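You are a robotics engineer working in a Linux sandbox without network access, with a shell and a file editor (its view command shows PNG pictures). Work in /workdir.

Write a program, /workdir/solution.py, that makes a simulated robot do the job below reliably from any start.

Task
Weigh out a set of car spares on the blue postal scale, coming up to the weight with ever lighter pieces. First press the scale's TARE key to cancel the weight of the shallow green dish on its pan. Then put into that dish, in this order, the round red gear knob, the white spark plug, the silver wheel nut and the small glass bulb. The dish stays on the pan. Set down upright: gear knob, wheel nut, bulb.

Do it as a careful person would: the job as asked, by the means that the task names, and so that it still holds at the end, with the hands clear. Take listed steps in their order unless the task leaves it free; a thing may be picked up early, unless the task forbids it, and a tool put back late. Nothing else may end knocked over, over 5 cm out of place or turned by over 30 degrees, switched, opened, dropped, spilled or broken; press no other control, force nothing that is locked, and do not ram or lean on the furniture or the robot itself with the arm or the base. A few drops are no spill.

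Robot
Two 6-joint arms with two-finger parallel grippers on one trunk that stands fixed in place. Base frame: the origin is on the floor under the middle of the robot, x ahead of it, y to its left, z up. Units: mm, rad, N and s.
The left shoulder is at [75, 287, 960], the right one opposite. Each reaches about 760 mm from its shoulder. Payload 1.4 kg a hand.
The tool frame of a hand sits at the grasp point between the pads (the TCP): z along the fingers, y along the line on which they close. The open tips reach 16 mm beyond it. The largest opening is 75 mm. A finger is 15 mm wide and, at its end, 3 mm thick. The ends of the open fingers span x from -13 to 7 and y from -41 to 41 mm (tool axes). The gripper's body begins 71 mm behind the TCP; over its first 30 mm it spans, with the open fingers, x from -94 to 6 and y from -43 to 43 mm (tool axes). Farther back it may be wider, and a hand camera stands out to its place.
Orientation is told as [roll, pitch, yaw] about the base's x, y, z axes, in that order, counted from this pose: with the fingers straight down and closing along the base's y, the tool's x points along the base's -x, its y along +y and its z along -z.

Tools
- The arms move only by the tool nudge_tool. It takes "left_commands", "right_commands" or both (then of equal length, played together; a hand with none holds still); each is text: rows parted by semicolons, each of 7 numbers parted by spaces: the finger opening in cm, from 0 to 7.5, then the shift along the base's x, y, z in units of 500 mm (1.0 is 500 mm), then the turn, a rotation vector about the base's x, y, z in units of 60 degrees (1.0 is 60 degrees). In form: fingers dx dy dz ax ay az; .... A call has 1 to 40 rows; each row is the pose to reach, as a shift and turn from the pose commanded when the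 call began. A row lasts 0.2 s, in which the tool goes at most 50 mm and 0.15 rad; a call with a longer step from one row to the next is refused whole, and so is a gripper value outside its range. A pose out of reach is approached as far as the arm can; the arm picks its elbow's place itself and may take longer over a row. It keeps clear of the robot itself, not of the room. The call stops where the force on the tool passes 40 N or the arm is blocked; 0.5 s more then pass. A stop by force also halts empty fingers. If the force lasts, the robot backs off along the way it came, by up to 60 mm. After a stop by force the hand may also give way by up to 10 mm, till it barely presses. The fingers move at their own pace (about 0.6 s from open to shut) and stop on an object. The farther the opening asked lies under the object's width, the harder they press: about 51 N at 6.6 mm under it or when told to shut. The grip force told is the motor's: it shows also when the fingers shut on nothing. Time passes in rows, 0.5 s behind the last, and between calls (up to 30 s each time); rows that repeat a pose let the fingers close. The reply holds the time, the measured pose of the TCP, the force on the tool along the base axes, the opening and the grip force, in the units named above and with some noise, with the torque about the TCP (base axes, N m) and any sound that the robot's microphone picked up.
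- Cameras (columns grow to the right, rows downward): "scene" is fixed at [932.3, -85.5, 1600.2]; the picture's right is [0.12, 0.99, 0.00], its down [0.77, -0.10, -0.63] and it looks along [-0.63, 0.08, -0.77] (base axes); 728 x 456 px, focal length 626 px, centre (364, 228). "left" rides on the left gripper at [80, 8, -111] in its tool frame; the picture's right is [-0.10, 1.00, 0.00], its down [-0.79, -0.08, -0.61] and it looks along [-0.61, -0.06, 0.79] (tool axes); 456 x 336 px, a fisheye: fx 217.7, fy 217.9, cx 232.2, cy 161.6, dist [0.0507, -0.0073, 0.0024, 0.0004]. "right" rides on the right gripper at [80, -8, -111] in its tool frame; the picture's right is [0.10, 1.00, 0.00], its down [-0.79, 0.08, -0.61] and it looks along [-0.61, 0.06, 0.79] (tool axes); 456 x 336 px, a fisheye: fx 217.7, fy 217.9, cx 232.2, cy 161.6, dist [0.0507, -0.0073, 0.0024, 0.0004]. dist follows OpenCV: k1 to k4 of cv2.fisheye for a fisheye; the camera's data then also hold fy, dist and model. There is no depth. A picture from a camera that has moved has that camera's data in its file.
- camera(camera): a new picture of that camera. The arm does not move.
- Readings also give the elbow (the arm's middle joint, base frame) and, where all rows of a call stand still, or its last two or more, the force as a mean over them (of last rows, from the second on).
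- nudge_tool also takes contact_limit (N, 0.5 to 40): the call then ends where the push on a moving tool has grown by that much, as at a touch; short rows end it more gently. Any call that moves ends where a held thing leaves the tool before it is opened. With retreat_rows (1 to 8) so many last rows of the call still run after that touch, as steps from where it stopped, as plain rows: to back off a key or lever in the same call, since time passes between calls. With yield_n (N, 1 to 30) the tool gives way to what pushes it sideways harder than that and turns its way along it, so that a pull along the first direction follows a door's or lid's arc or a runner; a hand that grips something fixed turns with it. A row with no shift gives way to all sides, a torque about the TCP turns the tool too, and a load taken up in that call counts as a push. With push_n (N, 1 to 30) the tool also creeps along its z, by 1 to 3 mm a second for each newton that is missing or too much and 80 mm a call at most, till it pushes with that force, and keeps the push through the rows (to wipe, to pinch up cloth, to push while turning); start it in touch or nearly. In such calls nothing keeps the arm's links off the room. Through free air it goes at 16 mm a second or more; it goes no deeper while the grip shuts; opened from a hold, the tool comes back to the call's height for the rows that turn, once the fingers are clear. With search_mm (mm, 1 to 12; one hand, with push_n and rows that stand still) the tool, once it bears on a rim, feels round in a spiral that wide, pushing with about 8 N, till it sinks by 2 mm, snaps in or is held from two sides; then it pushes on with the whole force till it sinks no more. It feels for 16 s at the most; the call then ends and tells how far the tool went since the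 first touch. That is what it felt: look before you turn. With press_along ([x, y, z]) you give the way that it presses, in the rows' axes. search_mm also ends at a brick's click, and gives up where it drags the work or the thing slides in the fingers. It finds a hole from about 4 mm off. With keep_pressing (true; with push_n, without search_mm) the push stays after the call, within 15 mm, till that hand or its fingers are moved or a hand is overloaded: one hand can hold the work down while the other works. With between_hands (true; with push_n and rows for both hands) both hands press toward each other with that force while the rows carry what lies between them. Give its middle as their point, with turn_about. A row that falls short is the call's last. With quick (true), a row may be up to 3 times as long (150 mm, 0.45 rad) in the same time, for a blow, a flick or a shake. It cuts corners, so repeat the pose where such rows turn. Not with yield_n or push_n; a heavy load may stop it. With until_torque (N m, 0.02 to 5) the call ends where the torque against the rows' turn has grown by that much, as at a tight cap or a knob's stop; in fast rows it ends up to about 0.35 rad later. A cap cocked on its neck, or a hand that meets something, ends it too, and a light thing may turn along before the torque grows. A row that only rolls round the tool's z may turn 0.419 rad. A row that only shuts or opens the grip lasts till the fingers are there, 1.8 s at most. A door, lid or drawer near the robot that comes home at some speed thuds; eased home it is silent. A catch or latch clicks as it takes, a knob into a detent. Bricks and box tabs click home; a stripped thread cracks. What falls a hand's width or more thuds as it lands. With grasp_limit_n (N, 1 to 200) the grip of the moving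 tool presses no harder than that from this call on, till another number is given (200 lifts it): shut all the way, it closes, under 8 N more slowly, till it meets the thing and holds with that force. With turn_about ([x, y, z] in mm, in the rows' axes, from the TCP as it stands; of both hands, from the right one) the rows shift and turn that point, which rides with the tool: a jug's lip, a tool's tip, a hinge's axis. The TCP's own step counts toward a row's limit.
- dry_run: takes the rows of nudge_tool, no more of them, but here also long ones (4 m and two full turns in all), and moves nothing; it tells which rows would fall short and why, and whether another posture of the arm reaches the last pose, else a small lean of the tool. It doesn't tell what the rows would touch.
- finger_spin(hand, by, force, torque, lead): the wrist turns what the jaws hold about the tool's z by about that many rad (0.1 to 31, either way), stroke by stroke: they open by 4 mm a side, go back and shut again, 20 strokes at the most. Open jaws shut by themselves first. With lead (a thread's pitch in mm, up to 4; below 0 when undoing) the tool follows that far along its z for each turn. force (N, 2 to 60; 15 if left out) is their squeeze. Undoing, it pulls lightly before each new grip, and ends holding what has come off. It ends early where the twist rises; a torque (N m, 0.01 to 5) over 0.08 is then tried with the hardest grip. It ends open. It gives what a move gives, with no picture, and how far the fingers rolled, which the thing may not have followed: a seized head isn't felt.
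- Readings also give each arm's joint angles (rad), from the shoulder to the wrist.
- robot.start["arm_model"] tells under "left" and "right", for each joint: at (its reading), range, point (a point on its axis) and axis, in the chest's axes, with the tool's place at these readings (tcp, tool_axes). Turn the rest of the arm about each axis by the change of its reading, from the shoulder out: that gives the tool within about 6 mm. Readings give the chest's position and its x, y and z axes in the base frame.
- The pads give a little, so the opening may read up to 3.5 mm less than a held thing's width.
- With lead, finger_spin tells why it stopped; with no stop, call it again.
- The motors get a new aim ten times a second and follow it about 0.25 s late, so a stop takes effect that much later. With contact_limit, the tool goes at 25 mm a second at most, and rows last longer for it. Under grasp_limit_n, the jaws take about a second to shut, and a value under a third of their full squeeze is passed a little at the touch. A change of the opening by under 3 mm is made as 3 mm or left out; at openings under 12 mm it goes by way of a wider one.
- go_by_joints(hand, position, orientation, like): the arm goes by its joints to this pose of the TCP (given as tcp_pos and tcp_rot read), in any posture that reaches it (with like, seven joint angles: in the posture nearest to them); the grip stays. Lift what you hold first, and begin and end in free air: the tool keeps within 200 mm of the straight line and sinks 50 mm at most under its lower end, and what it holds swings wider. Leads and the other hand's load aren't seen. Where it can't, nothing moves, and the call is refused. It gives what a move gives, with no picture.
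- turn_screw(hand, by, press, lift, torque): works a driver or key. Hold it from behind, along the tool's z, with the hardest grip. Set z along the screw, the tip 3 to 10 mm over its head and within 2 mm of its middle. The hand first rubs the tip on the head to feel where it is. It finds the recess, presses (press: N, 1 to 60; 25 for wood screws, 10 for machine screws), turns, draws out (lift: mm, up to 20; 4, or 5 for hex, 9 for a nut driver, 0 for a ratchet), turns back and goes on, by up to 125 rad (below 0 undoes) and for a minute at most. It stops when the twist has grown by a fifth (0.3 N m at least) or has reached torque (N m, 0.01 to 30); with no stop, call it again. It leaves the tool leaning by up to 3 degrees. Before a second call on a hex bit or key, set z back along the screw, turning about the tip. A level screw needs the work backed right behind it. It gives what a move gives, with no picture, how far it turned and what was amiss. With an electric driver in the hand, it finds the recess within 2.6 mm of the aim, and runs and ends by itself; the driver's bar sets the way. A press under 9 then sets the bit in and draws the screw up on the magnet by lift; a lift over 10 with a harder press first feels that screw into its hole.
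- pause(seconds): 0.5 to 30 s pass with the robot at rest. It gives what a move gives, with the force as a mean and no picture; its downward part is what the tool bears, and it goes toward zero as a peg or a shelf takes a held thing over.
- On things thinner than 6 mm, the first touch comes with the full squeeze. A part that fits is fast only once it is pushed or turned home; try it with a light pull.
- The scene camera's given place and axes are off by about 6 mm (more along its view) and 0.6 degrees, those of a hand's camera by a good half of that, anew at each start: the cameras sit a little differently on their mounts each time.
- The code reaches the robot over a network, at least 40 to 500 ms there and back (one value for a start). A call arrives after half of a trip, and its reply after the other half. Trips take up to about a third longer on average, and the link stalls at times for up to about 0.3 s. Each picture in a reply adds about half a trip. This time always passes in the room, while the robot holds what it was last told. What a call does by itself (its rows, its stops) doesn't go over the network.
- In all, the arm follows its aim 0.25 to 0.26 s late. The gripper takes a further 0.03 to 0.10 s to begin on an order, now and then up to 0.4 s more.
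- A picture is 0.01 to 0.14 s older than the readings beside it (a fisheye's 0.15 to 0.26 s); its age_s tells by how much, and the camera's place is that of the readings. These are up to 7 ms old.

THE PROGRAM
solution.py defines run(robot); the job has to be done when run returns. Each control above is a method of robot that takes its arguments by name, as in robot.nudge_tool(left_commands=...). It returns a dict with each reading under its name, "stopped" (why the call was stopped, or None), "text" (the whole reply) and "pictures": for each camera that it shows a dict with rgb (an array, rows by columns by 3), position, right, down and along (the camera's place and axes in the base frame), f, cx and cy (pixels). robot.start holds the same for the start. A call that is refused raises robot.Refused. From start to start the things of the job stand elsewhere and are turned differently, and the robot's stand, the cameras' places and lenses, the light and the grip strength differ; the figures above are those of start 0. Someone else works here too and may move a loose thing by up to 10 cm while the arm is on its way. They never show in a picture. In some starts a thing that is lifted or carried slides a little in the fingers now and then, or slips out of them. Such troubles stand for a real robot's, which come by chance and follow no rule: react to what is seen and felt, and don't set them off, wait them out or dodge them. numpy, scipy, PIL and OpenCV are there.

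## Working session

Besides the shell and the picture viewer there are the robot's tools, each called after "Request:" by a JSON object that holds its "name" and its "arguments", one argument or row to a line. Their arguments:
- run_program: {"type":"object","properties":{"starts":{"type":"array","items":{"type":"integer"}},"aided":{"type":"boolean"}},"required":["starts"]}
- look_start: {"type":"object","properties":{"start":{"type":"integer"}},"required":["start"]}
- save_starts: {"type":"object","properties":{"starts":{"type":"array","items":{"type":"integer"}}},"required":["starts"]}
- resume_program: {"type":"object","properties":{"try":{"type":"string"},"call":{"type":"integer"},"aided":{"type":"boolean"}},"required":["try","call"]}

Start 0 reads:
t: 0.0
left_tcp_pos: [259.5, 82.2, 1009.5]
left_tcp_rot: [-0.009, 0.002, -0.005]
left_force: [0.2, -0.3, 0.4]
left_moment: [0.01, -0.02, -0.03]
left_gripper_width: 75.1
left_gripper_force: 0.0
left_joint angles: [0.726, 0.211, 0.0, 1.475, 1.45, 1.564, 0.723]
left_elbow: [116.1, 250.0, 1218.0]
right_tcp_pos: [286.6, -170.3, 983.9]
right_tcp_rot: [0.005, 0.001, -0.003]
right_force: [0.7, -0.3, 0.1]
right_moment: [0.02, -0.01, -0.01]
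right_gripper_width: 75.1
right_gripper_force: 0.1
right_joint angles: [0.443, 0.106, 0.0, 1.698, 1.337, 1.566, 0.447]
right_elbow: [103.0, -278.8, 1223.2]
chest position: [-0.0, -0.0, 959.9]
chest axes: [[1.0, -0.0005, 0.0], [0.0005, 1.0, 0.0], [0.0, 0.0, 1.0]]
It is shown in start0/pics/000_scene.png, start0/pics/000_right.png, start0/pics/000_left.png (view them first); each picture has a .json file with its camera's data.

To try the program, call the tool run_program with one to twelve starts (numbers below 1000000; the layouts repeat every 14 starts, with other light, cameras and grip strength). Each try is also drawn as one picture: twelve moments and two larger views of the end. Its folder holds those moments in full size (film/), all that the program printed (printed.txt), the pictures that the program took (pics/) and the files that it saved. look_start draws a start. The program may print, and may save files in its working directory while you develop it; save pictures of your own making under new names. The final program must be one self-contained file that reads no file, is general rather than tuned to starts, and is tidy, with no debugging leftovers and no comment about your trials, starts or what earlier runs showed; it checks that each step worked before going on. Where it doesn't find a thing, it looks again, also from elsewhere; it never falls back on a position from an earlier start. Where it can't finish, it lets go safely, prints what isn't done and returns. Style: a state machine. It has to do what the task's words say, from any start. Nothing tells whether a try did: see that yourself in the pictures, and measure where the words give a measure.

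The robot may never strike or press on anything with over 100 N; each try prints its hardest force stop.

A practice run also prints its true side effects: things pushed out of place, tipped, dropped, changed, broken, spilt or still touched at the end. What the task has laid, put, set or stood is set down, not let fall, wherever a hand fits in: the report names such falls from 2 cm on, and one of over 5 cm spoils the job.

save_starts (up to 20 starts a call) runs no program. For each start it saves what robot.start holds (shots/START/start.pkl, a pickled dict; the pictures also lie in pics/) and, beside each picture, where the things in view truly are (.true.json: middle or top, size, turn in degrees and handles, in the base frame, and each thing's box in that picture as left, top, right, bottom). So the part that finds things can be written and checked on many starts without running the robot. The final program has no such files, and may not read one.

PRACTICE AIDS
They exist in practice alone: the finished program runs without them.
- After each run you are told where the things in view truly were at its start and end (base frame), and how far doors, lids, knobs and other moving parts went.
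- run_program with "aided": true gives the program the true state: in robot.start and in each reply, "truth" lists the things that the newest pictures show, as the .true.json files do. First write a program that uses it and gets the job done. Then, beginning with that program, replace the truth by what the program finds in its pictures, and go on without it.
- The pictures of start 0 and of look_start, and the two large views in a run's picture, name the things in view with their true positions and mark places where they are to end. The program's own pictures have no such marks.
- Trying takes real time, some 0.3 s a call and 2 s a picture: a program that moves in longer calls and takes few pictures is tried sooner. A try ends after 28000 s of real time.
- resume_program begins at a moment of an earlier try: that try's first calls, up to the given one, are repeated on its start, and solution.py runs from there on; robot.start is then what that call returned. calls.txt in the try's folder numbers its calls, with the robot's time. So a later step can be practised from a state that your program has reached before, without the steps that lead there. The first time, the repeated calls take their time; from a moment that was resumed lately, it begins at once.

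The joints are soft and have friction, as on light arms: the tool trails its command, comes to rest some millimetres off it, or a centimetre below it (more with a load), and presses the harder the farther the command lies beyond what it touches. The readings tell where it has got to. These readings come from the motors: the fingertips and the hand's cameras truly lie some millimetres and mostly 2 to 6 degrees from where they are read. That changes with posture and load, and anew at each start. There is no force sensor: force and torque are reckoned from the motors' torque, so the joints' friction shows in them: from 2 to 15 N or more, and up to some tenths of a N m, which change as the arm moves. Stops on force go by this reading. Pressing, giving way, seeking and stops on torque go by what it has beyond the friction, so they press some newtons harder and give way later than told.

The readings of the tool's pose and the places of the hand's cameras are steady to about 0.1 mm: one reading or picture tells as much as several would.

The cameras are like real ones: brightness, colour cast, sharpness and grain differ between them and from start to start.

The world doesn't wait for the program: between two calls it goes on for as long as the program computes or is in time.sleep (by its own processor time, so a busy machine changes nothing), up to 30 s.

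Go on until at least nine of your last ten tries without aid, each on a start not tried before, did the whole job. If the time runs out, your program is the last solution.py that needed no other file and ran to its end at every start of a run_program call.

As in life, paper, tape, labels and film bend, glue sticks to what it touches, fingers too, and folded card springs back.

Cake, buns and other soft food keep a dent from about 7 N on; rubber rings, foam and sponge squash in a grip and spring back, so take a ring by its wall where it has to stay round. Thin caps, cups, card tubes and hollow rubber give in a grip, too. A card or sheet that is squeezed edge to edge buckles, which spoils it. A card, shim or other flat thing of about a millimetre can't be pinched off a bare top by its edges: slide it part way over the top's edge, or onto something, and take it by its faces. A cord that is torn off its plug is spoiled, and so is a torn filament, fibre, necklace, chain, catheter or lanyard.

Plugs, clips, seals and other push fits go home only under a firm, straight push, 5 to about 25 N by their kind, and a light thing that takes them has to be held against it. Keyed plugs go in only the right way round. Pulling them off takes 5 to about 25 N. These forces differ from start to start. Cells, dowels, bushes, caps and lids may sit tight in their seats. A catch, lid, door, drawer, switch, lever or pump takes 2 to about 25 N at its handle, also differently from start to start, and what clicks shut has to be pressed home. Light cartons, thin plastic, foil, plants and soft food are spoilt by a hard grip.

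```bash
cd /workdir; ls -laR . | head -60; for f in start0/pics/*.json; do echo $f; cat $f; echo; done; nproc; free -g; python3 -c "import cv2, numpy, scipy; print(cv2.__version__, numpy.__version__, scipy.__version__)"; python3 --version
```

```text
.:
total 16
drwxr-xr-x  4 agent agent 4096 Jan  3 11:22 .
drwxr-xr-x 22 root  root  4096 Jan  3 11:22 ..
drwxr-xr-x  2 agent agent 4096 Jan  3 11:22 pics
drwxr-xr-x  3 agent agent 4096 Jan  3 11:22 start0

./pics:
total 8
drwxr-xr-x 2 agent agent 4096 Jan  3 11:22 .
drwxr-xr-x 4 agent agent 4096 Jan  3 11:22 ..

./start0:
total 12
drwxr-xr-x 3 agent agent 4096 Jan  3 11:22 .
drwxr-xr-x 4 agent agent 4096 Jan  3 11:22 ..
drwxr-xr-x 2 agent agent 4096 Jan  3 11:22 pics

./start0/pics:
total 956
drwxr-xr-x 2 agent agent   4096 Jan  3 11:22 .
drwxr-xr-x 3 agent agent   4096 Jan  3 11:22 ..
-rw-r--r-- 1 agent agent    272 Jan  1  1970 000_left.json
-rw-r--r-- 1 agent agent 246353 Jan  1  1970 000_left.png
-rw-r--r-- 1 agent agent    272 Jan  1  1970 000_right.json
-rw-r--r-- 1 agent agent 217026 Jan  1  1970 000_right.png
-rw-r--r-- 1 agent agent    195 Jan  1  1970 000_scene.json
-rw-r--r-- 1 agent agent 488859 Jan  1  1970 000_scene.png
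start0/pics/000_left.json
{"position": [179.5, 90.1, 1121.6], "right": [0.1029, 0.9947, -0.0093], "down": [0.7874, -0.0758, 0.6118], "along": [0.6078, -0.0703, -0.791], "f": 217.7, "cx": 232.2, "cy": 161.6, "fy": 217.9, "dist": [0.0507, -0.0073, 0.0024, 0.0004], "model": "fisheye", "age_s": 0.229}
start0/pics/000_right.json
{"position": [205.7, -178.9, 1093.7], "right": [-0.0944, 0.9955, 0.005], "down": [0.7882, 0.0718, 0.6113], "along": [0.6082, 0.0617, -0.7915], "f": 217.7, "cx": 232.2, "cy": 161.6, "fy": 217.9, "dist": [0.0507, -0.0073, 0.0024, 0.0004], "model": "fisheye", "age_s": 0.216}
start0/pics/000_scene.json
{"position": [932.3, -85.5, 1600.2], "right": [0.1236, 0.9923, 0.0], "down": [0.7669, -0.0955, -0.6346], "along": [-0.6298, 0.0784, -0.7728], "f": 626.4, "cx": 364.0, "cy": 228.0, "age_s": 0.031}
2
               total        used        free      shared  buff/cache   available
Mem:               3           0           3           0           0           3
Swap:              0           0           0
4.12.0 2.3.5 1.16.1
Python 3.13.15
```

View /workdir/start0/pics/000_scene.png

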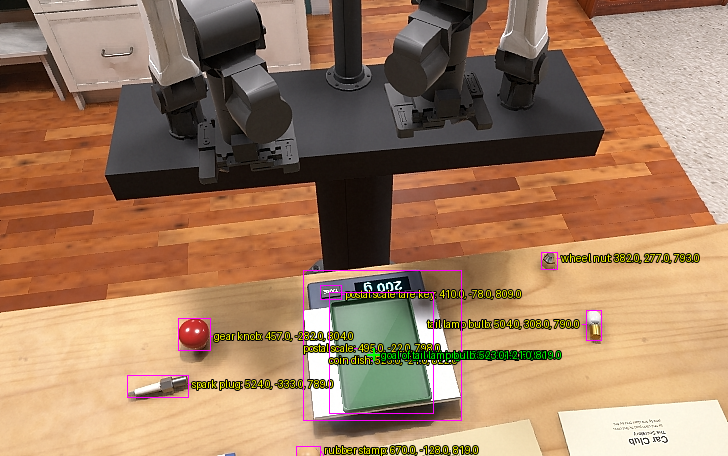

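View /workdir/start0/pics/000_right.png

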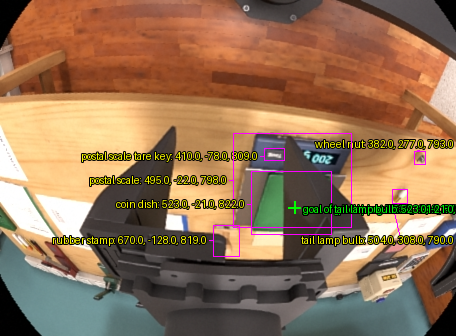

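View /workdir/start0/pics/000_left.png

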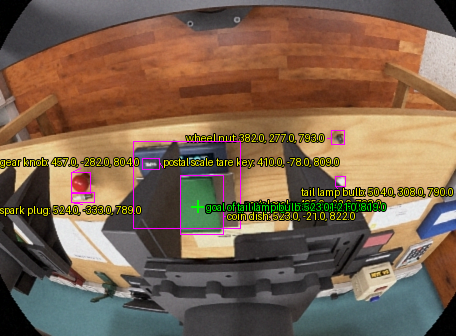

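Request:
{"name": "save_starts", "arguments": {
  "starts": [0,1,2,3,4,5,6,7,8,9,10,11,12,13,14,15,16,17,18,19]
}}

```text
shots/0: start.pkl, pics/000_scene.true.json, pics/000_right.true.json, pics/000_left.true.json
shots/1: start.pkl, pics/000_scene.true.json, pics/000_right.true.json, pics/000_left.true.json
shots/2: start.pkl, pics/000_scene.true.json, pics/000_right.true.json, pics/000_left.true.json
shots/3: start.pkl, pics/000_scene.true.json, pics/000_right.true.json, pics/000_left.true.json
shots/4: start.pkl, pics/000_scene.true.json, pics/000_right.true.json, pics/000_left.true.json
shots/5: start.pkl, pics/000_scene.true.json, pics/000_right.true.json, pics/000_left.true.json
shots/6: start.pkl, pics/000_scene.true.json, pics/000_right.true.json, pics/000_left.true.json
shots/7: start.pkl, pics/000_scene.true.json, pics/000_right.true.json, pics/000_left.true.json
shots/8: start.pkl, pics/000_scene.true.json, pics/000_right.true.json, pics/000_left.true.json
shots/9: start.pkl, pics/000_scene.true.json, pics/000_right.true.json, pics/000_left.true.json
shots/10: start.pkl, pics/000_scene.true.json, pics/000_right.true.json, pics/000_left.true.json
shots/11: start.pkl, pics/000_scene.true.json, pics/000_right.true.json, pics/000_left.true.json
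shots/12: start.pkl, pics/000_scene.true.json, pics/000_right.true.json, pics/000_left.true.json
shots/13: start.pkl, pics/000_scene.true.json, pics/000_right.true.json, pics/000_left.true.json
shots/14: start.pkl, pics/000_scene.true.json, pics/000_right.true.json, pics/000_left.true.json
shots/15: start.pkl, pics/000_scene.true.json, pics/000_right.true.json, pics/000_left.true.json
shots/16: start.pkl, pics/000_scene.true.json, pics/000_right.true.json, pics/000_left.true.json
shots/17: start.pkl, pics/000_scene.true.json, pics/000_right.true.json, pics/000_left.true.json
shots/18: start.pkl, pics/000_scene.true.json, pics/000_right.true.json, pics/000_left.true.json
shots/19: start.pkl, pics/000_scene.true.json, pics/000_right.true.json, pics/000_left.true.json
```

```bash
cd /workdir; ls -R shots/0; cat shots/0/pics/000_scene.true.json; echo; python3 -c "
import pickle
d=pickle.load(open('shots/0/start.pkl','rb'))
for k,v in d.items():
    if k=='pictures':
        for c,p in v.items():
            print(c,{kk:(vv if kk!='rgb' else vv.shape) for kk,vv in p.items()})
    else: print(repr(k),repr(v))
"
```

```text
shots/0:
pics
start.pkl

shots/0/pics:
000_left.json
000_left.png
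000_left.true.json
000_right.json
000_right.png
000_right.true.json
000_scene.json
000_scene.png
000_scene.true.json
{"time_s": 0.0, "things": [{"name": "postal scale tare key", "centre": [410.0, -78.0, 809.0], "handles": [[410.0, -78.0, 811.0]], "moves": "slides", "axis": [0.0, 0.0, -1.0], "now": -0.0, "shut_open": [0.0, 3.0], "box": [320, 285, 341, 299]}, {"name": "gear knob", "centre": [457.0, -282.0, 804.0], "size": [44.0, 44.0, 48.0], "yaw": -74.0, "tilt": 0, "foot_top_z": [780.0, 828.0], "box": [178, 318, 210, 350]}, {"name": "coin dish", "top": [523.0, -21.0, 819.0], "size": [158.0, 108.0], "yaw": 1.0}, {"name": "spark plug", "centre": [524.0, -333.0, 789.0], "size": [15.0, 82.0, 18.0], "yaw": -171.0, "tilt": 0, "foot_top_z": [780.0, 798.0], "box": [127, 375, 188, 397]}, {"name": "wheel nut", "centre": [382.0, 277.0, 793.0], "size": [23.0, 20.0, 26.0], "yaw": -122.0, "tilt": 0, "foot_top_z": [780.0, 806.0], "box": [541, 252, 557, 269]}, {"name": "tail lamp bulb", "centre": [504.0, 308.0, 790.0], "size": [18.0, 46.0, 21.0], "yaw": 75.0, "tilt": 0, "foot_top_z": [780.0, 801.0], "box": [586, 310, 601, 340]}, {"name": "postal scale", "centre": [495.0, -22.0, 798.0], "size": [200.0, 225.0, 36.0], "yaw": -89.0, "tilt": 0, "foot_top_z": [780.0, 816.0], "box": [303, 270, 461, 420]}, {"name": "coin dish", "centre": [523.0, -21.0, 822.0], "size": [170.0, 120.0, 12.0], "yaw": 1.0, "tilt": 0, "foot_top_z": [816.0, 828.0], "box": [329, 292, 433, 413]}, {"name": "rubber stamp", "centre": [670.0, -128.0, 819.0], "size": [62.0, 32.0, 78.0], "yaw": -89.0, "tilt": 0, "foot_top_z": [780.0, 858.0], "handles": [[670.0, -128.0, 841.0]], "box": [296, 446, 320, 456]}]}
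'stopped' None
'text' 't: 0.0\nleft_tcp_pos: [259.5, 82.2, 1009.5]\nleft_tcp_rot: [-0.009, 0.002, -0.005]\nleft_force: [0.2, -0.3, 0.4]\nleft_moment: [0.01, -0.02, -0.03]\nleft_gripper_width: 75.1\nleft_gripper_force: 0.0\nleft_joint angles: [0.726, 0.211, 0.0, 1.475, 1.45, 1.564, 0.723]\nleft_elbow: [116.1, 250.0, 1218.0]\nright_tcp_pos: [286.6, -170.3, 983.9]\nright_tcp_rot: [0.005, 0.001, -0.003]\nright_force: [0.7, -0.3, 0.1]\nright_moment: [0.02, -0.01, -0.01]\nright_gripper_width: 75.1\nright_gripper_force: 0.1\nright_joint angles: [0.443, 0.106, 0.0, 1.698, 1.337, 1.566, 0.447]\nright_elbow: [103.0, -278.8, 1223.2]\nchest position: [-0.0, -0.0, 959.9]\nchest axes: [[1.0, -0.0005, 0.0], [0.0005, 1.0, 0.0], [0.0, 0.0, 1.0]]'
't' 0.0
'left_tcp_pos' [259.5, 82.2, 1009.5]
'left_tcp_rot' [-0.009, 0.002, -0.005]
'left_force' [0.2, -0.3, 0.4]
'left_moment' [0.01, -0.02, -0.03]
'left_gripper_width' 75.1
'left_gripper_force' 0.0
'left_joint angles' [0.726, 0.211, 0.0, 1.475, 1.45, 1.564, 0.723]
'left_elbow' [116.1, 250.0, 1218.0]
'right_tcp_pos' [286.6, -170.3, 983.9]
'right_tcp_rot' [0.005, 0.001, -0.003]
'right_force' [0.7, -0.3, 0.1]
'right_moment' [0.02, -0.01, -0.01]
'right_gripper_width' 75.1
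'right_gripper_force' 0.1
'right_joint angles' [0.443, 0.106, 0.0, 1.698, 1.337, 1.566, 0.447]
'right_elbow' [103.0, -278.8, 1223.2]
'chest position' [-0.0, -0.0, 959.9]
'chest axes' [[1.0, -0.0005, 0.0], [0.0005, 1.0, 0.0], [0.0, 0.0, 1.0]]
scene {'position': array([ 932.3,  -85.5, 1600.2]), 'right': array([0.1236, 0.9923, 0.    ]), 'down': array([ 0.7669, -0.0955, -0.6346]), 'along': array([-0.6298,  0.0784, -0.7728]), 'f': 626.4, 'cx': 364.0, 'cy': 228.0, 'age_s': 0.031, 'rgb': (456, 728, 3)}
right {'position': array([ 205.7, -178.9, 1093.7]), 'right': array([-0.0944,  0.9955,  0.005 ]), 'down': array([0.7882, 0.0718, 0.6113]), 'along': array([ 0.6082,  0.0617, -0.7915]), 'f': 217.7, 'cx': 232.2, 'cy': 161.6, 'fy': 217.9, 'dist': array([ 0.0507, -0.0073,  0.0024,  0.0004]), 'model': 'fisheye', 'age_s': 0.216, 'rgb': (336, 456, 3)}
left {'position': array([ 179.5,   90.1, 1121.6]), 'right': array([ 0.1029,  0.9947, -0.0093]), 'down': array([ 0.7874, -0.0758,  0.6118]), 'along': array([ 0.6078, -0.0703, -0.791 ]), 'f': 217.7, 'cx': 232.2, 'cy': 161.6, 'fy': 217.9, 'dist': array([ 0.0507, -0.0073,  0.0024,  0.0004]), 'model': 'fisheye', 'age_s': 0.229, 'rgb': (336, 456, 3)}
'arm_model' {'left': {'at': [0.72693, 0.21118, 0.0, 1.47463, 1.45107, 1.56329, 0.72204], 'range': [[-2.58309, 3.01942], [-1.53589, 2.05949], [0.0, 0.0], [0.03491, 3.05433], [-1.53589, 1.53589], [0.03491, 3.10669], [-2.05949, 2.05949]], 'point': [[60.0, 300.0, -40.9], [74.9, 286.7, 0.0], [74.9, 286.7, 0.0], [116.3, 249.9, 258.1], [303.3, 83.6, 289.6], [333.1, 57.1, 215.8], [303.5, 83.1, 180.3]], 'axis': [[0.0, 0.0, -1.0], [0.6646, 0.7472, 0.0], [0.0, 0.0, 0.0], [0.6646, 0.7472, 0.0], [0.6646, 0.7472, 0.0], [0.7472, -0.6646, 0.0047], [0.0015, 0.0087, 1.0]], 'slides': [False, False, False, False, False,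 False, False], 'tcp': [259.3, 82.2, 49.4], 'tool_axes': [[-1.0, 0.0048, 0.0014], [0.0048, 1.0, -0.0087], [-0.0015, -0.0087, -1.0]]}, 'right': {'at': [0.44401, 0.10612, 0.0, 1.69821, 1.33675, 1.56556, 0.44628], 'range': [[-2.58309, 3.01942], [-1.53589, 2.05949], [0.0, 0.0], [0.03491, 3.05433], [-1.53589, 1.53589], [0.03491, 3.10669], [-2.05949, 2.05949]], 'point': [[60.0, -300.0, -40.9], [78.1, -291.4, 0.0], [78.1, -291.4, 0.0], [103.3, -279.4, 262.5], [331.1, -171.0, 264.2], [366.8, -154.1, 190.2], [331.1, -170.9, 154.9]], 'axis': [[0.0, 0.0, 1.0], [-0.4295, 0.9031, 0.0], [0.0, 0.0, 0.0], [-0.4295, 0.9031, 0.0], [-0.4295, 0.9031, 0.0], [-0.9031, -0.4295, -0.0005], [-0.0018, 0.0049, -1.0]], 'slides': [False, False, False, False, False, False, False], 'tcp': [286.9, -170.1, 24.0], 'tool_axes': [[-1.0, 0.0023, 0.0018], [0.0023, 1.0, 0.0049], [-0.0018, 0.0049, -1.0]]}}
```

```bash
cd /workdir; python3 -c "
import pickle,json
for s in range(20):
    d=pickle.load(open(f'shots/{s}/start.pkl','rb'))
    T={}
    for c in ['scene','left','right']:
        for t in json.load(open(f'shots/{s}/pics/000_{c}.true.json'))['things']:
            k=t['name']+('_top' if 'top' in t else '')
            T.setdefault(k,dict(t,seen=[]))['seen'].append(c[0])
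    p=d['pictures']['scene']
    print('==',s,'cam',p['position'],p['along'],p['f'],p['rgb'].shape,d['left_tcp_pos'],d['right_tcp_pos'],d['chest position'])
    for k,t in T.items():
        print('   ',k,t.get('centre',t.get('top')),t.get('size'),t.get('yaw'),t.get('tilt'),t.get('foot_top_z'),''.join(t['seen']))
" > /tmp/all.txt; head -150 /tmp/all.txt
python3 -c "
from PIL import Image
for g in range(4):
    im=Image.new('RGB',(728*2,456*3))
    for i in range(6):
        s=g*6+i
        if s<20: im.paste(Image.open(f'/workdir/shots/{s}/pics/000_scene.png'),((i%2)*728,(i//2)*456))
    im.save(f'/tmp/m{g}.png')
"
```

```text
== 0 cam [ 932.3  -85.5 1600.2] [-0.6298  0.0784 -0.7728] 626.4 (456, 728, 3) [259.5, 82.2, 1009.5] [286.6, -170.3, 983.9] [-0.0, -0.0, 959.9]
    postal scale tare key [410.0, -78.0, 809.0] None None None None slr
    gear knob [457.0, -282.0, 804.0] [44.0, 44.0, 48.0] -74.0 0 [780.0, 828.0] slr
    coin dish_top [523.0, -21.0, 819.0] [158.0, 108.0] 1.0 None None slr
    spark plug [524.0, -333.0, 789.0] [15.0, 82.0, 18.0] -171.0 0 [780.0, 798.0] slr
    wheel nut [382.0, 277.0, 793.0] [23.0, 20.0, 26.0] -122.0 0 [780.0, 806.0] slr
    tail lamp bulb [504.0, 308.0, 790.0] [18.0, 46.0, 21.0] 75.0 0 [780.0, 801.0] slr
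    postal scale [495.0, -22.0, 798.0] [200.0, 225.0, 36.0] -89.0 0 [780.0, 816.0] slr
    coin dish [523.0, -21.0, 822.0] [170.0, 120.0, 12.0] 1.0 0 [816.0, 828.0] slr
    rubber stamp [670.0, -128.0, 819.0] [62.0, 32.0, 78.0] -89.0 0 [780.0, 858.0] slr
== 1 cam [ 931.8  -92.1 1456.9] [-0.7     0.078  -0.7098] 583.8 (456, 728, 3) [315.7, 102.7, 985.4] [300.5, -143.7, 984.1] [-0.1, 0.2, 960.1]
    postal scale tare key [428.0, -89.0, 809.0] None None None None slr
    gear knob [514.0, -207.0, 804.0] [44.0, 44.0, 48.0] -4.0 0 [780.0, 828.0] slr
    coin dish_top [539.0, -27.0, 819.0] [158.0, 108.0] 3.0 None None slr
    spark plug [435.0, -241.0, 789.0] [15.0, 82.0, 18.0] 22.0 0 [780.0, 798.0] slr
    wheel nut [410.0, 206.0, 793.0] [23.0, 20.0, 26.0] 153.0 0 [780.0, 806.0] slr
    tail lamp bulb [489.0, 155.0, 790.0] [18.0, 46.0, 21.0] 111.0 0 [780.0, 801.0] slr
    postal scale [511.0, -29.0, 798.0] [200.0, 225.0, 36.0] -87.0 0 [780.0, 816.0] slr
    coin dish [539.0, -27.0, 822.0] [170.0, 120.0, 12.0] 3.0 0 [816.0, 828.0] slr
    rubber stamp [690.0, -128.0, 819.0] [62.0, 32.0, 78.0] -87.0 0 [780.0, 858.0] slr
    envelope [704.0, 63.0, 782.0] [225.0, 105.0, 4.0] -85.0 0 [780.0, 784.0] slr
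== 2 cam [1016.4  133.2 1485.5] [-0.6848 -0.197  -0.7016] 599.4 (456, 728, 3) [311.4, 122.5, 984.2] [310.1, -121.6, 984.4] [-0.0, 0.1, 959.9]
    postal scale tare key [475.0, -63.0, 809.0] None None None None slr
    gear knob [552.0, -313.0, 804.0] [44.0, 44.0, 48.0] 3.0 0 [780.0, 828.0] slr
    coin dish_top [587.0, -5.0, 819.0] [158.0, 108.0] 1.0 None None slr
    spark plug [606.0, -154.0, 789.0] [15.0, 82.0, 18.0] -39.0 0 [780.0, 798.0] slr
    wheel nut [511.0, 272.0, 793.0] [23.0, 20.0, 26.0] -51.0 0 [780.0, 806.0] slr
    tail lamp bulb [567.0, 138.0, 790.0] [18.0, 46.0, 21.0] 25.0 0 [780.0, 801.0] slr
    postal scale [560.0, -6.0, 798.0] [200.0, 225.0, 36.0] -89.0 0 [780.0, 816.0] slr
    coin dish [587.0, -5.0, 822.0] [170.0, 120.0, 12.0] 1.0 0 [816.0, 828.0] slr
== 3 cam [1022.7 -264.6 1390.8] [-0.6961  0.2729 -0.6641] 584.8 (456, 728, 3) [310.2, 120.5, 985.2] [288.8, -166.0, 984.3] [-0.0, -0.1, 960.0]
    postal scale tare key [453.0, -86.0, 809.0] None None None None slr
    gear knob [485.0, -282.0, 804.0] [44.0, 44.0, 48.0] -46.0 0 [780.0, 828.0] slr
    coin dish_top [562.0, -22.0, 819.0] [158.0, 108.0] 5.0 None None slr
    spark plug [627.0, -232.0, 789.0] [15.0, 82.0, 18.0] 67.0 0 [780.0, 798.0] slr
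    wheel nut [429.0, 262.0, 793.0] [23.0, 20.0, 26.0] -2.0 0 [780.0, 806.0] slr
    tail lamp bulb [515.0, 219.0, 790.0] [18.0, 46.0, 21.0] -17.0 0 [780.0, 801.0] slr
    postal scale [534.0, -24.0, 798.0] [200.0, 225.0, 36.0] -85.0 0 [780.0, 816.0] slr
    coin dish [562.0, -22.0, 822.0] [170.0, 120.0, 12.0] 5.0 0 [816.0, 828.0] slr
== 4 cam [ 960.9  -13.2 1625.5] [-0.5879 -0.1053 -0.8021] 626.4 (456, 728, 3) [266.2, 63.5, 984.7] [301.6, -254.5, 983.8] [-0.0, 0.1, 960.0]
    postal scale tare key [464.0, -158.0, 809.0] None None None None slr
    gear knob [522.0, -289.0, 804.0] [44.0, 44.0, 48.0] -90.0 0 [780.0, 828.0] slr
    coin dish_top [583.0, -114.0, 819.0] [158.0, 108.0] -5.0 None None slr
    spark plug [619.0, -379.0, 789.0] [15.0, 82.0, 18.0] -1.0 0 [780.0, 798.0] slr
    wheel nut [514.0, 46.0, 793.0] [23.0, 20.0, 26.0] 121.0 0 [780.0, 806.0] slr
    tail lamp bulb [553.0, 217.0, 790.0] [18.0, 46.0, 21.0] -152.0 0 [780.0, 801.0] slr
    postal scale [555.0, -112.0, 798.0] [200.0, 225.0, 36.0] -95.0 0 [780.0, 816.0] slr
    coin dish [583.0, -114.0, 822.0] [170.0, 120.0, 12.0] -5.0 0 [816.0, 828.0] slr
== 5 cam [ 893.9   92.7 1593.9] [-0.5272 -0.1609 -0.8344] 569.8 (456, 728, 3) [316.3, 102.2, 984.9] [312.1, -115.8, 984.9] [0.0, -0.1, 959.8]
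    postal scale tare key [492.0, -54.0, 809.0] None None None None slr
    gear knob [640.0, -182.0, 804.0] [44.0, 44.0, 48.0] -45.0 0 [780.0, 828.0] slr
    coin dish_top [601.0, 12.0, 819.0] [158.0, 108.0] 5.0 None None slr
    spark plug [534.0, -292.0, 789.0] [15.0, 82.0, 18.0] -154.0 0 [780.0, 798.0] slr
    wheel nut [521.0, 242.0, 793.0] [23.0, 20.0, 26.0] -18.0 0 [780.0, 806.0] slr
    tail lamp bulb [548.0, 168.0, 790.0] [18.0, 46.0, 21.0] -127.0 0 [780.0, 801.0] slr
    postal scale [573.0, 9.0, 798.0] [200.0, 225.0, 36.0] -85.0 0 [780.0, 816.0] slr
    coin dish [601.0, 12.0, 822.0] [170.0, 120.0, 12.0] 5.0 0 [816.0, 828.0] slr
== 6 cam [ 967.6   99.9 1492.6] [-0.7155 -0.079  -0.6941] 621.7 (456, 728, 3) [306.6, 128.5, 984.9] [315.1, -109.7, 984.5] [-0.0, 0.1, 960.0]
    postal scale tare key [402.0, -47.0, 809.0] None None None None slr
    gear knob [453.0, -233.0, 804.0] [44.0, 44.0, 48.0] -2.0 0 [780.0, 828.0] slr
    coin dish_top [511.0, 18.0, 819.0] [158.0, 108.0] 5.0 None None slr
    spark plug [555.0, -200.0, 789.0] [15.0, 82.0, 18.0] 170.0 0 [780.0, 798.0] slr
    wheel nut [430.0, 162.0, 793.0] [23.0, 20.0, 26.0] 72.0 0 [780.0, 806.0] slr
    tail lamp bulb [394.0, 325.0, 790.0] [18.0, 46.0, 21.0] -15.0 0 [780.0, 801.0] slr
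    postal scale [484.0, 15.0, 798.0] [200.0, 225.0, 36.0] -85.0 0 [780.0, 816.0] slr
    coin dish [511.0, 18.0, 822.0] [170.0, 120.0, 12.0] 5.0 0 [816.0, 828.0] slr
    rubber stamp [665.0, -80.0, 819.0] [62.0, 32.0, 78.0] -85.0 0 [780.0, 858.0] slr
    envelope [674.0, 111.0, 782.0] [225.0, 105.0, 4.0] -83.0 0 [780.0, 784.0] slr
== 7 cam [ 997.9    3.8 1450.4] [-0.7246 -0.0705 -0.6855] 578.8 (456, 728, 3) [250.2, 108.7, 1022.4] [297.2, -151.8, 984.7] [0.1, 0.1, 959.9]
    postal scale tare key [441.0, -77.0, 809.0] None None None None slr
    gear knob [412.0, -175.0, 804.0] [44.0, 44.0, 48.0] -161.0 0 [780.0, 828.0] slr
    coin dish_top [560.0, -33.0, 819.0] [158.0, 108.0] -6.0 None None slr
    spark plug [474.0, -318.0, 789.0] [15.0, 82.0, 18.0] 101.0 0 [780.0, 798.0] slr
    wheel nut [540.0, 139.0, 793.0] [23.0, 20.0, 26.0] -98.0 0 [780.0, 806.0] slr
    tail lamp bulb [511.0, 195.0, 790.0] [18.0, 46.0, 21.0] 174.0 0 [780.0, 801.0] slr
    postal scale [533.0, -31.0, 798.0] [200.0, 225.0, 36.0] -96.0 0 [780.0, 816.0] slr
    coin dish [560.0, -33.0, 822.0] [170.0, 120.0, 12.0] -6.0 0 [816.0, 828.0] slr
    rubber stamp [693.0, -157.0, 819.0] [62.0, 32.0, 78.0] -96.0 0 [780.0, 858.0] slr
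== 8 cam [ 786.2 -326.2 1516.9] [-0.4235  0.4301 -0.7973] 626.4 (456, 728, 3) [303.8, 133.1, 984.8] [257.3, -92.9, 1027.8] [0.1, -0.0, 960.1]
    postal scale tare key [436.0, -41.0, 809.0] None None None None slr
    gear knob [444.0, -183.0, 804.0] [44.0, 44.0, 48.0] -167.0 0 [780.0, 828.0] slr
    coin dish_top [546.0, 23.0, 819.0] [158.0, 108.0] 4.0 None None slr
    spark plug [560.0, -107.0, 789.0] [15.0, 82.0, 18.0] -87.0 0 [780.0, 798.0] slr
    wheel nut [385.0, 236.0, 793.0] [23.0, 20.0, 26.0] -11.0 0 [780.0, 806.0] slr
    tail lamp bulb [606.0, 176.0, 790.0] [18.0, 46.0, 21.0] -129.0 0 [780.0, 801.0] slr
    postal scale [518.0, 21.0, 798.0] [200.0, 225.0, 36.0] -86.0 0 [780.0, 816.0] slr
    coin dish [546.0, 23.0, 822.0] [170.0, 120.0, 12.0] 4.0 0 [816.0, 828.0] slr
== 9 cam [ 948.2  458.9 1876.2] [-0.4266 -0.4033 -0.8096] 626.4 (456, 728, 3) [295.9, 150.2, 984.4] [303.2, -137.7, 984.3] [0.2, -0.0, 960.0]
    postal scale tare key [410.0, -53.0, 809.0] None None None None slr
    gear knob [382.0, -218.0, 804.0] [44.0, 44.0, 48.0] 89.0 0 [780.0, 828.0] slr
    coin dish_top [521.0, 8.0, 819.0] [158.0, 108.0] 3.0 None None slr
    spark plug [536.0, -325.0, 789.0] [15.0, 82.0, 18.0] -80.0 0 [780.0, 798.0] slr
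    wheel nut [407.0, 171.0, 793.0] [23.0, 20.0, 26.0] -90.0 0 [780.0, 806.0] slr
    tail lamp bulb [419.0, 302.0, 790.0] [18.0, 46.0, 21.0] 169.0 0 [780.0, 801.0] slr
    postal scale [493.0, 6.0, 798.0] [200.0, 225.0, 36.0] -87.0 0 [780.0, 816.0] slr
    coin dish [521.0, 8.0, 822.0] [170.0, 120.0, 12.0] 3.0 0 [816.0, 828.0] slr
    rubber stamp [672.0, -94.0, 819.0] [62.0, 32.0, 78.0] -87.0 0 [780.0, 858.0] slr
    envelope [686.0, 97.0, 782.0] [225.0, 105.0, 4.0] -85.0 0 [780.0, 784.0] slr
== 10 cam [ 837.3 -496.  1401.2] [-0.5341  0.5306 -0.6582] 626.4 (456, 728, 3) [263.6, 67.0, 984.7] [327.1, -220.5, 984.7] [-0.1, -0.0, 960.1]
    postal scale tare key [420.0, -87.0, 809.0] None None None None slr
    gear knob [530.0, -215.0, 804.0] [44.0, 44.0, 48.0] -160.0 0 [780.0, 828.0] slr
    coin dish_top [537.0, -40.0, 819.0] [158.0, 108.0] -4.0 None None slr
    spark plug [437.0, -321.0, 789.0] [15.0, 82.0, 18.0] 50.0 0 [780.0, 798.0] slr
    wheel nut [408.0, 201.0, 793.0] [23.0, 20.0, 26.0] -65.0 0 [780.0, 806.0] slr
    tail lamp bulb [532.0, 122.0, 790.0] [18.0, 46.0, 21.0] 120.0 0 [780.0, 801.0] slr
    postal scale [510.0, -38.0, 798.0] [200.0, 225.0, 36.0] -94.0 0 [780.0, 816.0] slr
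    coin dish [537.0, -40.0, 822.0] [170.0, 120.0, 12.0] -4.0 0 [816.0, 828.0] slr
    rubber stamp [674.0, -160.0, 819.0] [62.0, 32.0, 78.0] -94.0 0 [780.0, 858.0] slr
== 11 cam [ 884.4  -38.8 1605.3] [-0.5496  0.076  -0.8319] 563.1 (456, 728, 3) [293.3, 161.2, 984.4] [309.5, -121.3, 984.6] [0.2, 0.1, 960.1]
    postal scale tare key [438.0, -24.0, 809.0] None None None None slr
    gear knob [412.0, -253.0, 804.0] [44.0, 44.0, 48.0] 70.0 0 [780.0, 828.0] slr
    coin dish_top [549.0, 36.0, 819.0] [158.0, 108.0] 3.0 None None slr
    spark plug [607.0, -190.0, 789.0] [15.0, 82.0, 18.0] 49.0 0 [780.0, 798.0] slr
    wheel nut [428.0, 322.0, 793.0] [23.0, 20.0, 26.0] 92.0 0 [780.0, 806.0] slr
    tail lamp bulb [592.0, 274.0, 790.0] [18.0, 46.0, 21.0] -103.0 0 [780.0, 801.0] slr
    postal scale [522.0, 35.0, 798.0] [200.0, 225.0, 36.0] -87.0 0 [780.0, 816.0] slr
    coin dish [549.0, 36.0, 822.0] [170.0, 120.0, 12.0] 3.0 0 [816.0, 828.0] slr
    rubber stamp [699.0, -67.0, 819.0] [62.0, 32.0, 78.0] -87.0 0 [780.0, 858.0] slr
== 12 cam [ 784.2  455.9 1544.6] [-0.5546 -0.2702 -0.787 ] 546.2 (456, 728, 3) [271.5, 284.3, 1018.3] [273.0, 8.3, 985.1] [0.1, 0.2, 960.2]
    postal scale tare key [389.0, 158.0, 809.0] None None None None slr
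    gear knob [461.0, 51.0, 804.0] [44.0, 44.0, 48.0] 43.0 0 [780.0, 828.0] slr
    coin dish_top [443.0, 273.0, 819.0] [158.0, 108.0] 39.0 None None slr
    spark plug [612.0, 126.0, 789.0] [15.0, 82.0, 18.0] -27.0 0 [780.0, 798.0] slr
    wheel nut [217.0, 409.0, 793.0] [23.0, 20.0, 26.0] 40.0 0 [780.0, 806.0] slr
    tail lamp bulb [233.0, 468.0, 790.0] [18.0, 46.0, 21.0] -117.0 0 [780.0, 801.0] slr
    coin dish [443.0, 273.0, 822.0] [170.0, 120.0, 12.0] 39.0 0 [816.0, 828.0] slr
    postal scale [421.0, 255.0, 798.0] [200.0, 225.0, 36.0] -51.0 0 [780.0, 816.0] slr
    envelope [524.0, 442.0, 782.0] [225.0, 105.0, 4.0] -49.0 0 [780.0, 784.0] ssllrr
    rubber stamp [624.0, 279.0, 819.0] [62.0, 32.0, 78.0] -51.0 0 [780.0, 858.0] slr
== 13 cam [1006.1 -432.7 1469.5] [-0.5795  0.4135 -0.7023] 580.1 (456, 728, 3) [267.4, 60.0, 984.8] [329.3, -214.6, 984.4] [-0.1, -0.0, 960.2]
    postal scale tare key [437.0, -99.0, 809.0] None None None None slr
    gear knob [396.0, -328.0, 804.0] [44.0, 44.0, 48.0] 21.0 0 [780.0, 828.0] slr
    coin dish_top [554.0, -49.0, 819.0] [158.0, 108.0] -2.0 None None slr
    spark plug [613.0, -364.0, 789.0] [15.0, 82.0, 18.0] 17.0 0 [780.0, 798.0] slr
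    wheel nut [548.0, 99.0, 793.0] [23.0, 20.0, 26.0] -42.0 0 [780.0, 806.0] slr
    tail lamp bulb [625.0, 228.0, 790.0] [18.0, 46.0, 21.0] -42.0 0 [780.0, 801.0] slr
    postal scale [526.0, -47.0, 798.0] [200.0, 225.0, 36.0] -92.0 0 [780.0, 816.0] slr
    coin dish [554.0, -49.0, 822.0] [170.0, 120.0, 12.0] -2.0 0 [816.0, 828.0] slr
    rubber stamp [694.0, -165.0, 819.0] [62.0, 32.0, 78.0] -92.0 0 [780.0, 858.0] slr
== 14 cam [1070.7 -695.3 1678.5] [-0.4986  0.5441 -0.6748] 626.4 (456, 728, 3) [299.3, 144.3, 984.6] [297.2, -149.1, 1016.6] [-0.0, 0.2, 960.0]
    postal scale tare key [410.0, -78.0, 809.0] None None None None slr
    gear knob [457.0, -282.0, 804.0] [44.0, 44.0, 48.0] -74.0 0 [780.0, 828.0] slr
    coin dish_top [523.0, -21.0, 819.0] [158.0, 108.0] 1.0 None None slr
    spark plug [524.0, -333.0, 789.0] [15.0, 82.0, 18.0] -171.0 0 [780.0, 798.0] slr
    wheel nut [382.0, 277.0, 793.0] [23.0, 20.0, 26.0] -122.0 0 [780.0, 806.0] slr
    tail lamp bulb [504.0, 308.0, 790.0] [18.0, 46.0, 21.0] 75.0 0 [780.0, 801.0] slr
    postal scale [495.0, -22.0, 798.0] [200.0, 225.0, 36.0] -89.0 0 [780.0, 816.0] slr
    coin dish [523.0, -21.0, 822.0] [170.0, 120.0, 12.0] 1.0 0 [816.0, 828.0] slr
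    rubber stamp [670.0, -128.0, 819.0] [62.0, 32.0, 78.0] -89.0 0 [780.0, 858.0] slr
    envelope [691.0, 63.0, 782.0] [225.0, 105.0, 4.0] -87.0 0 [780.0, 784.0] slr
```

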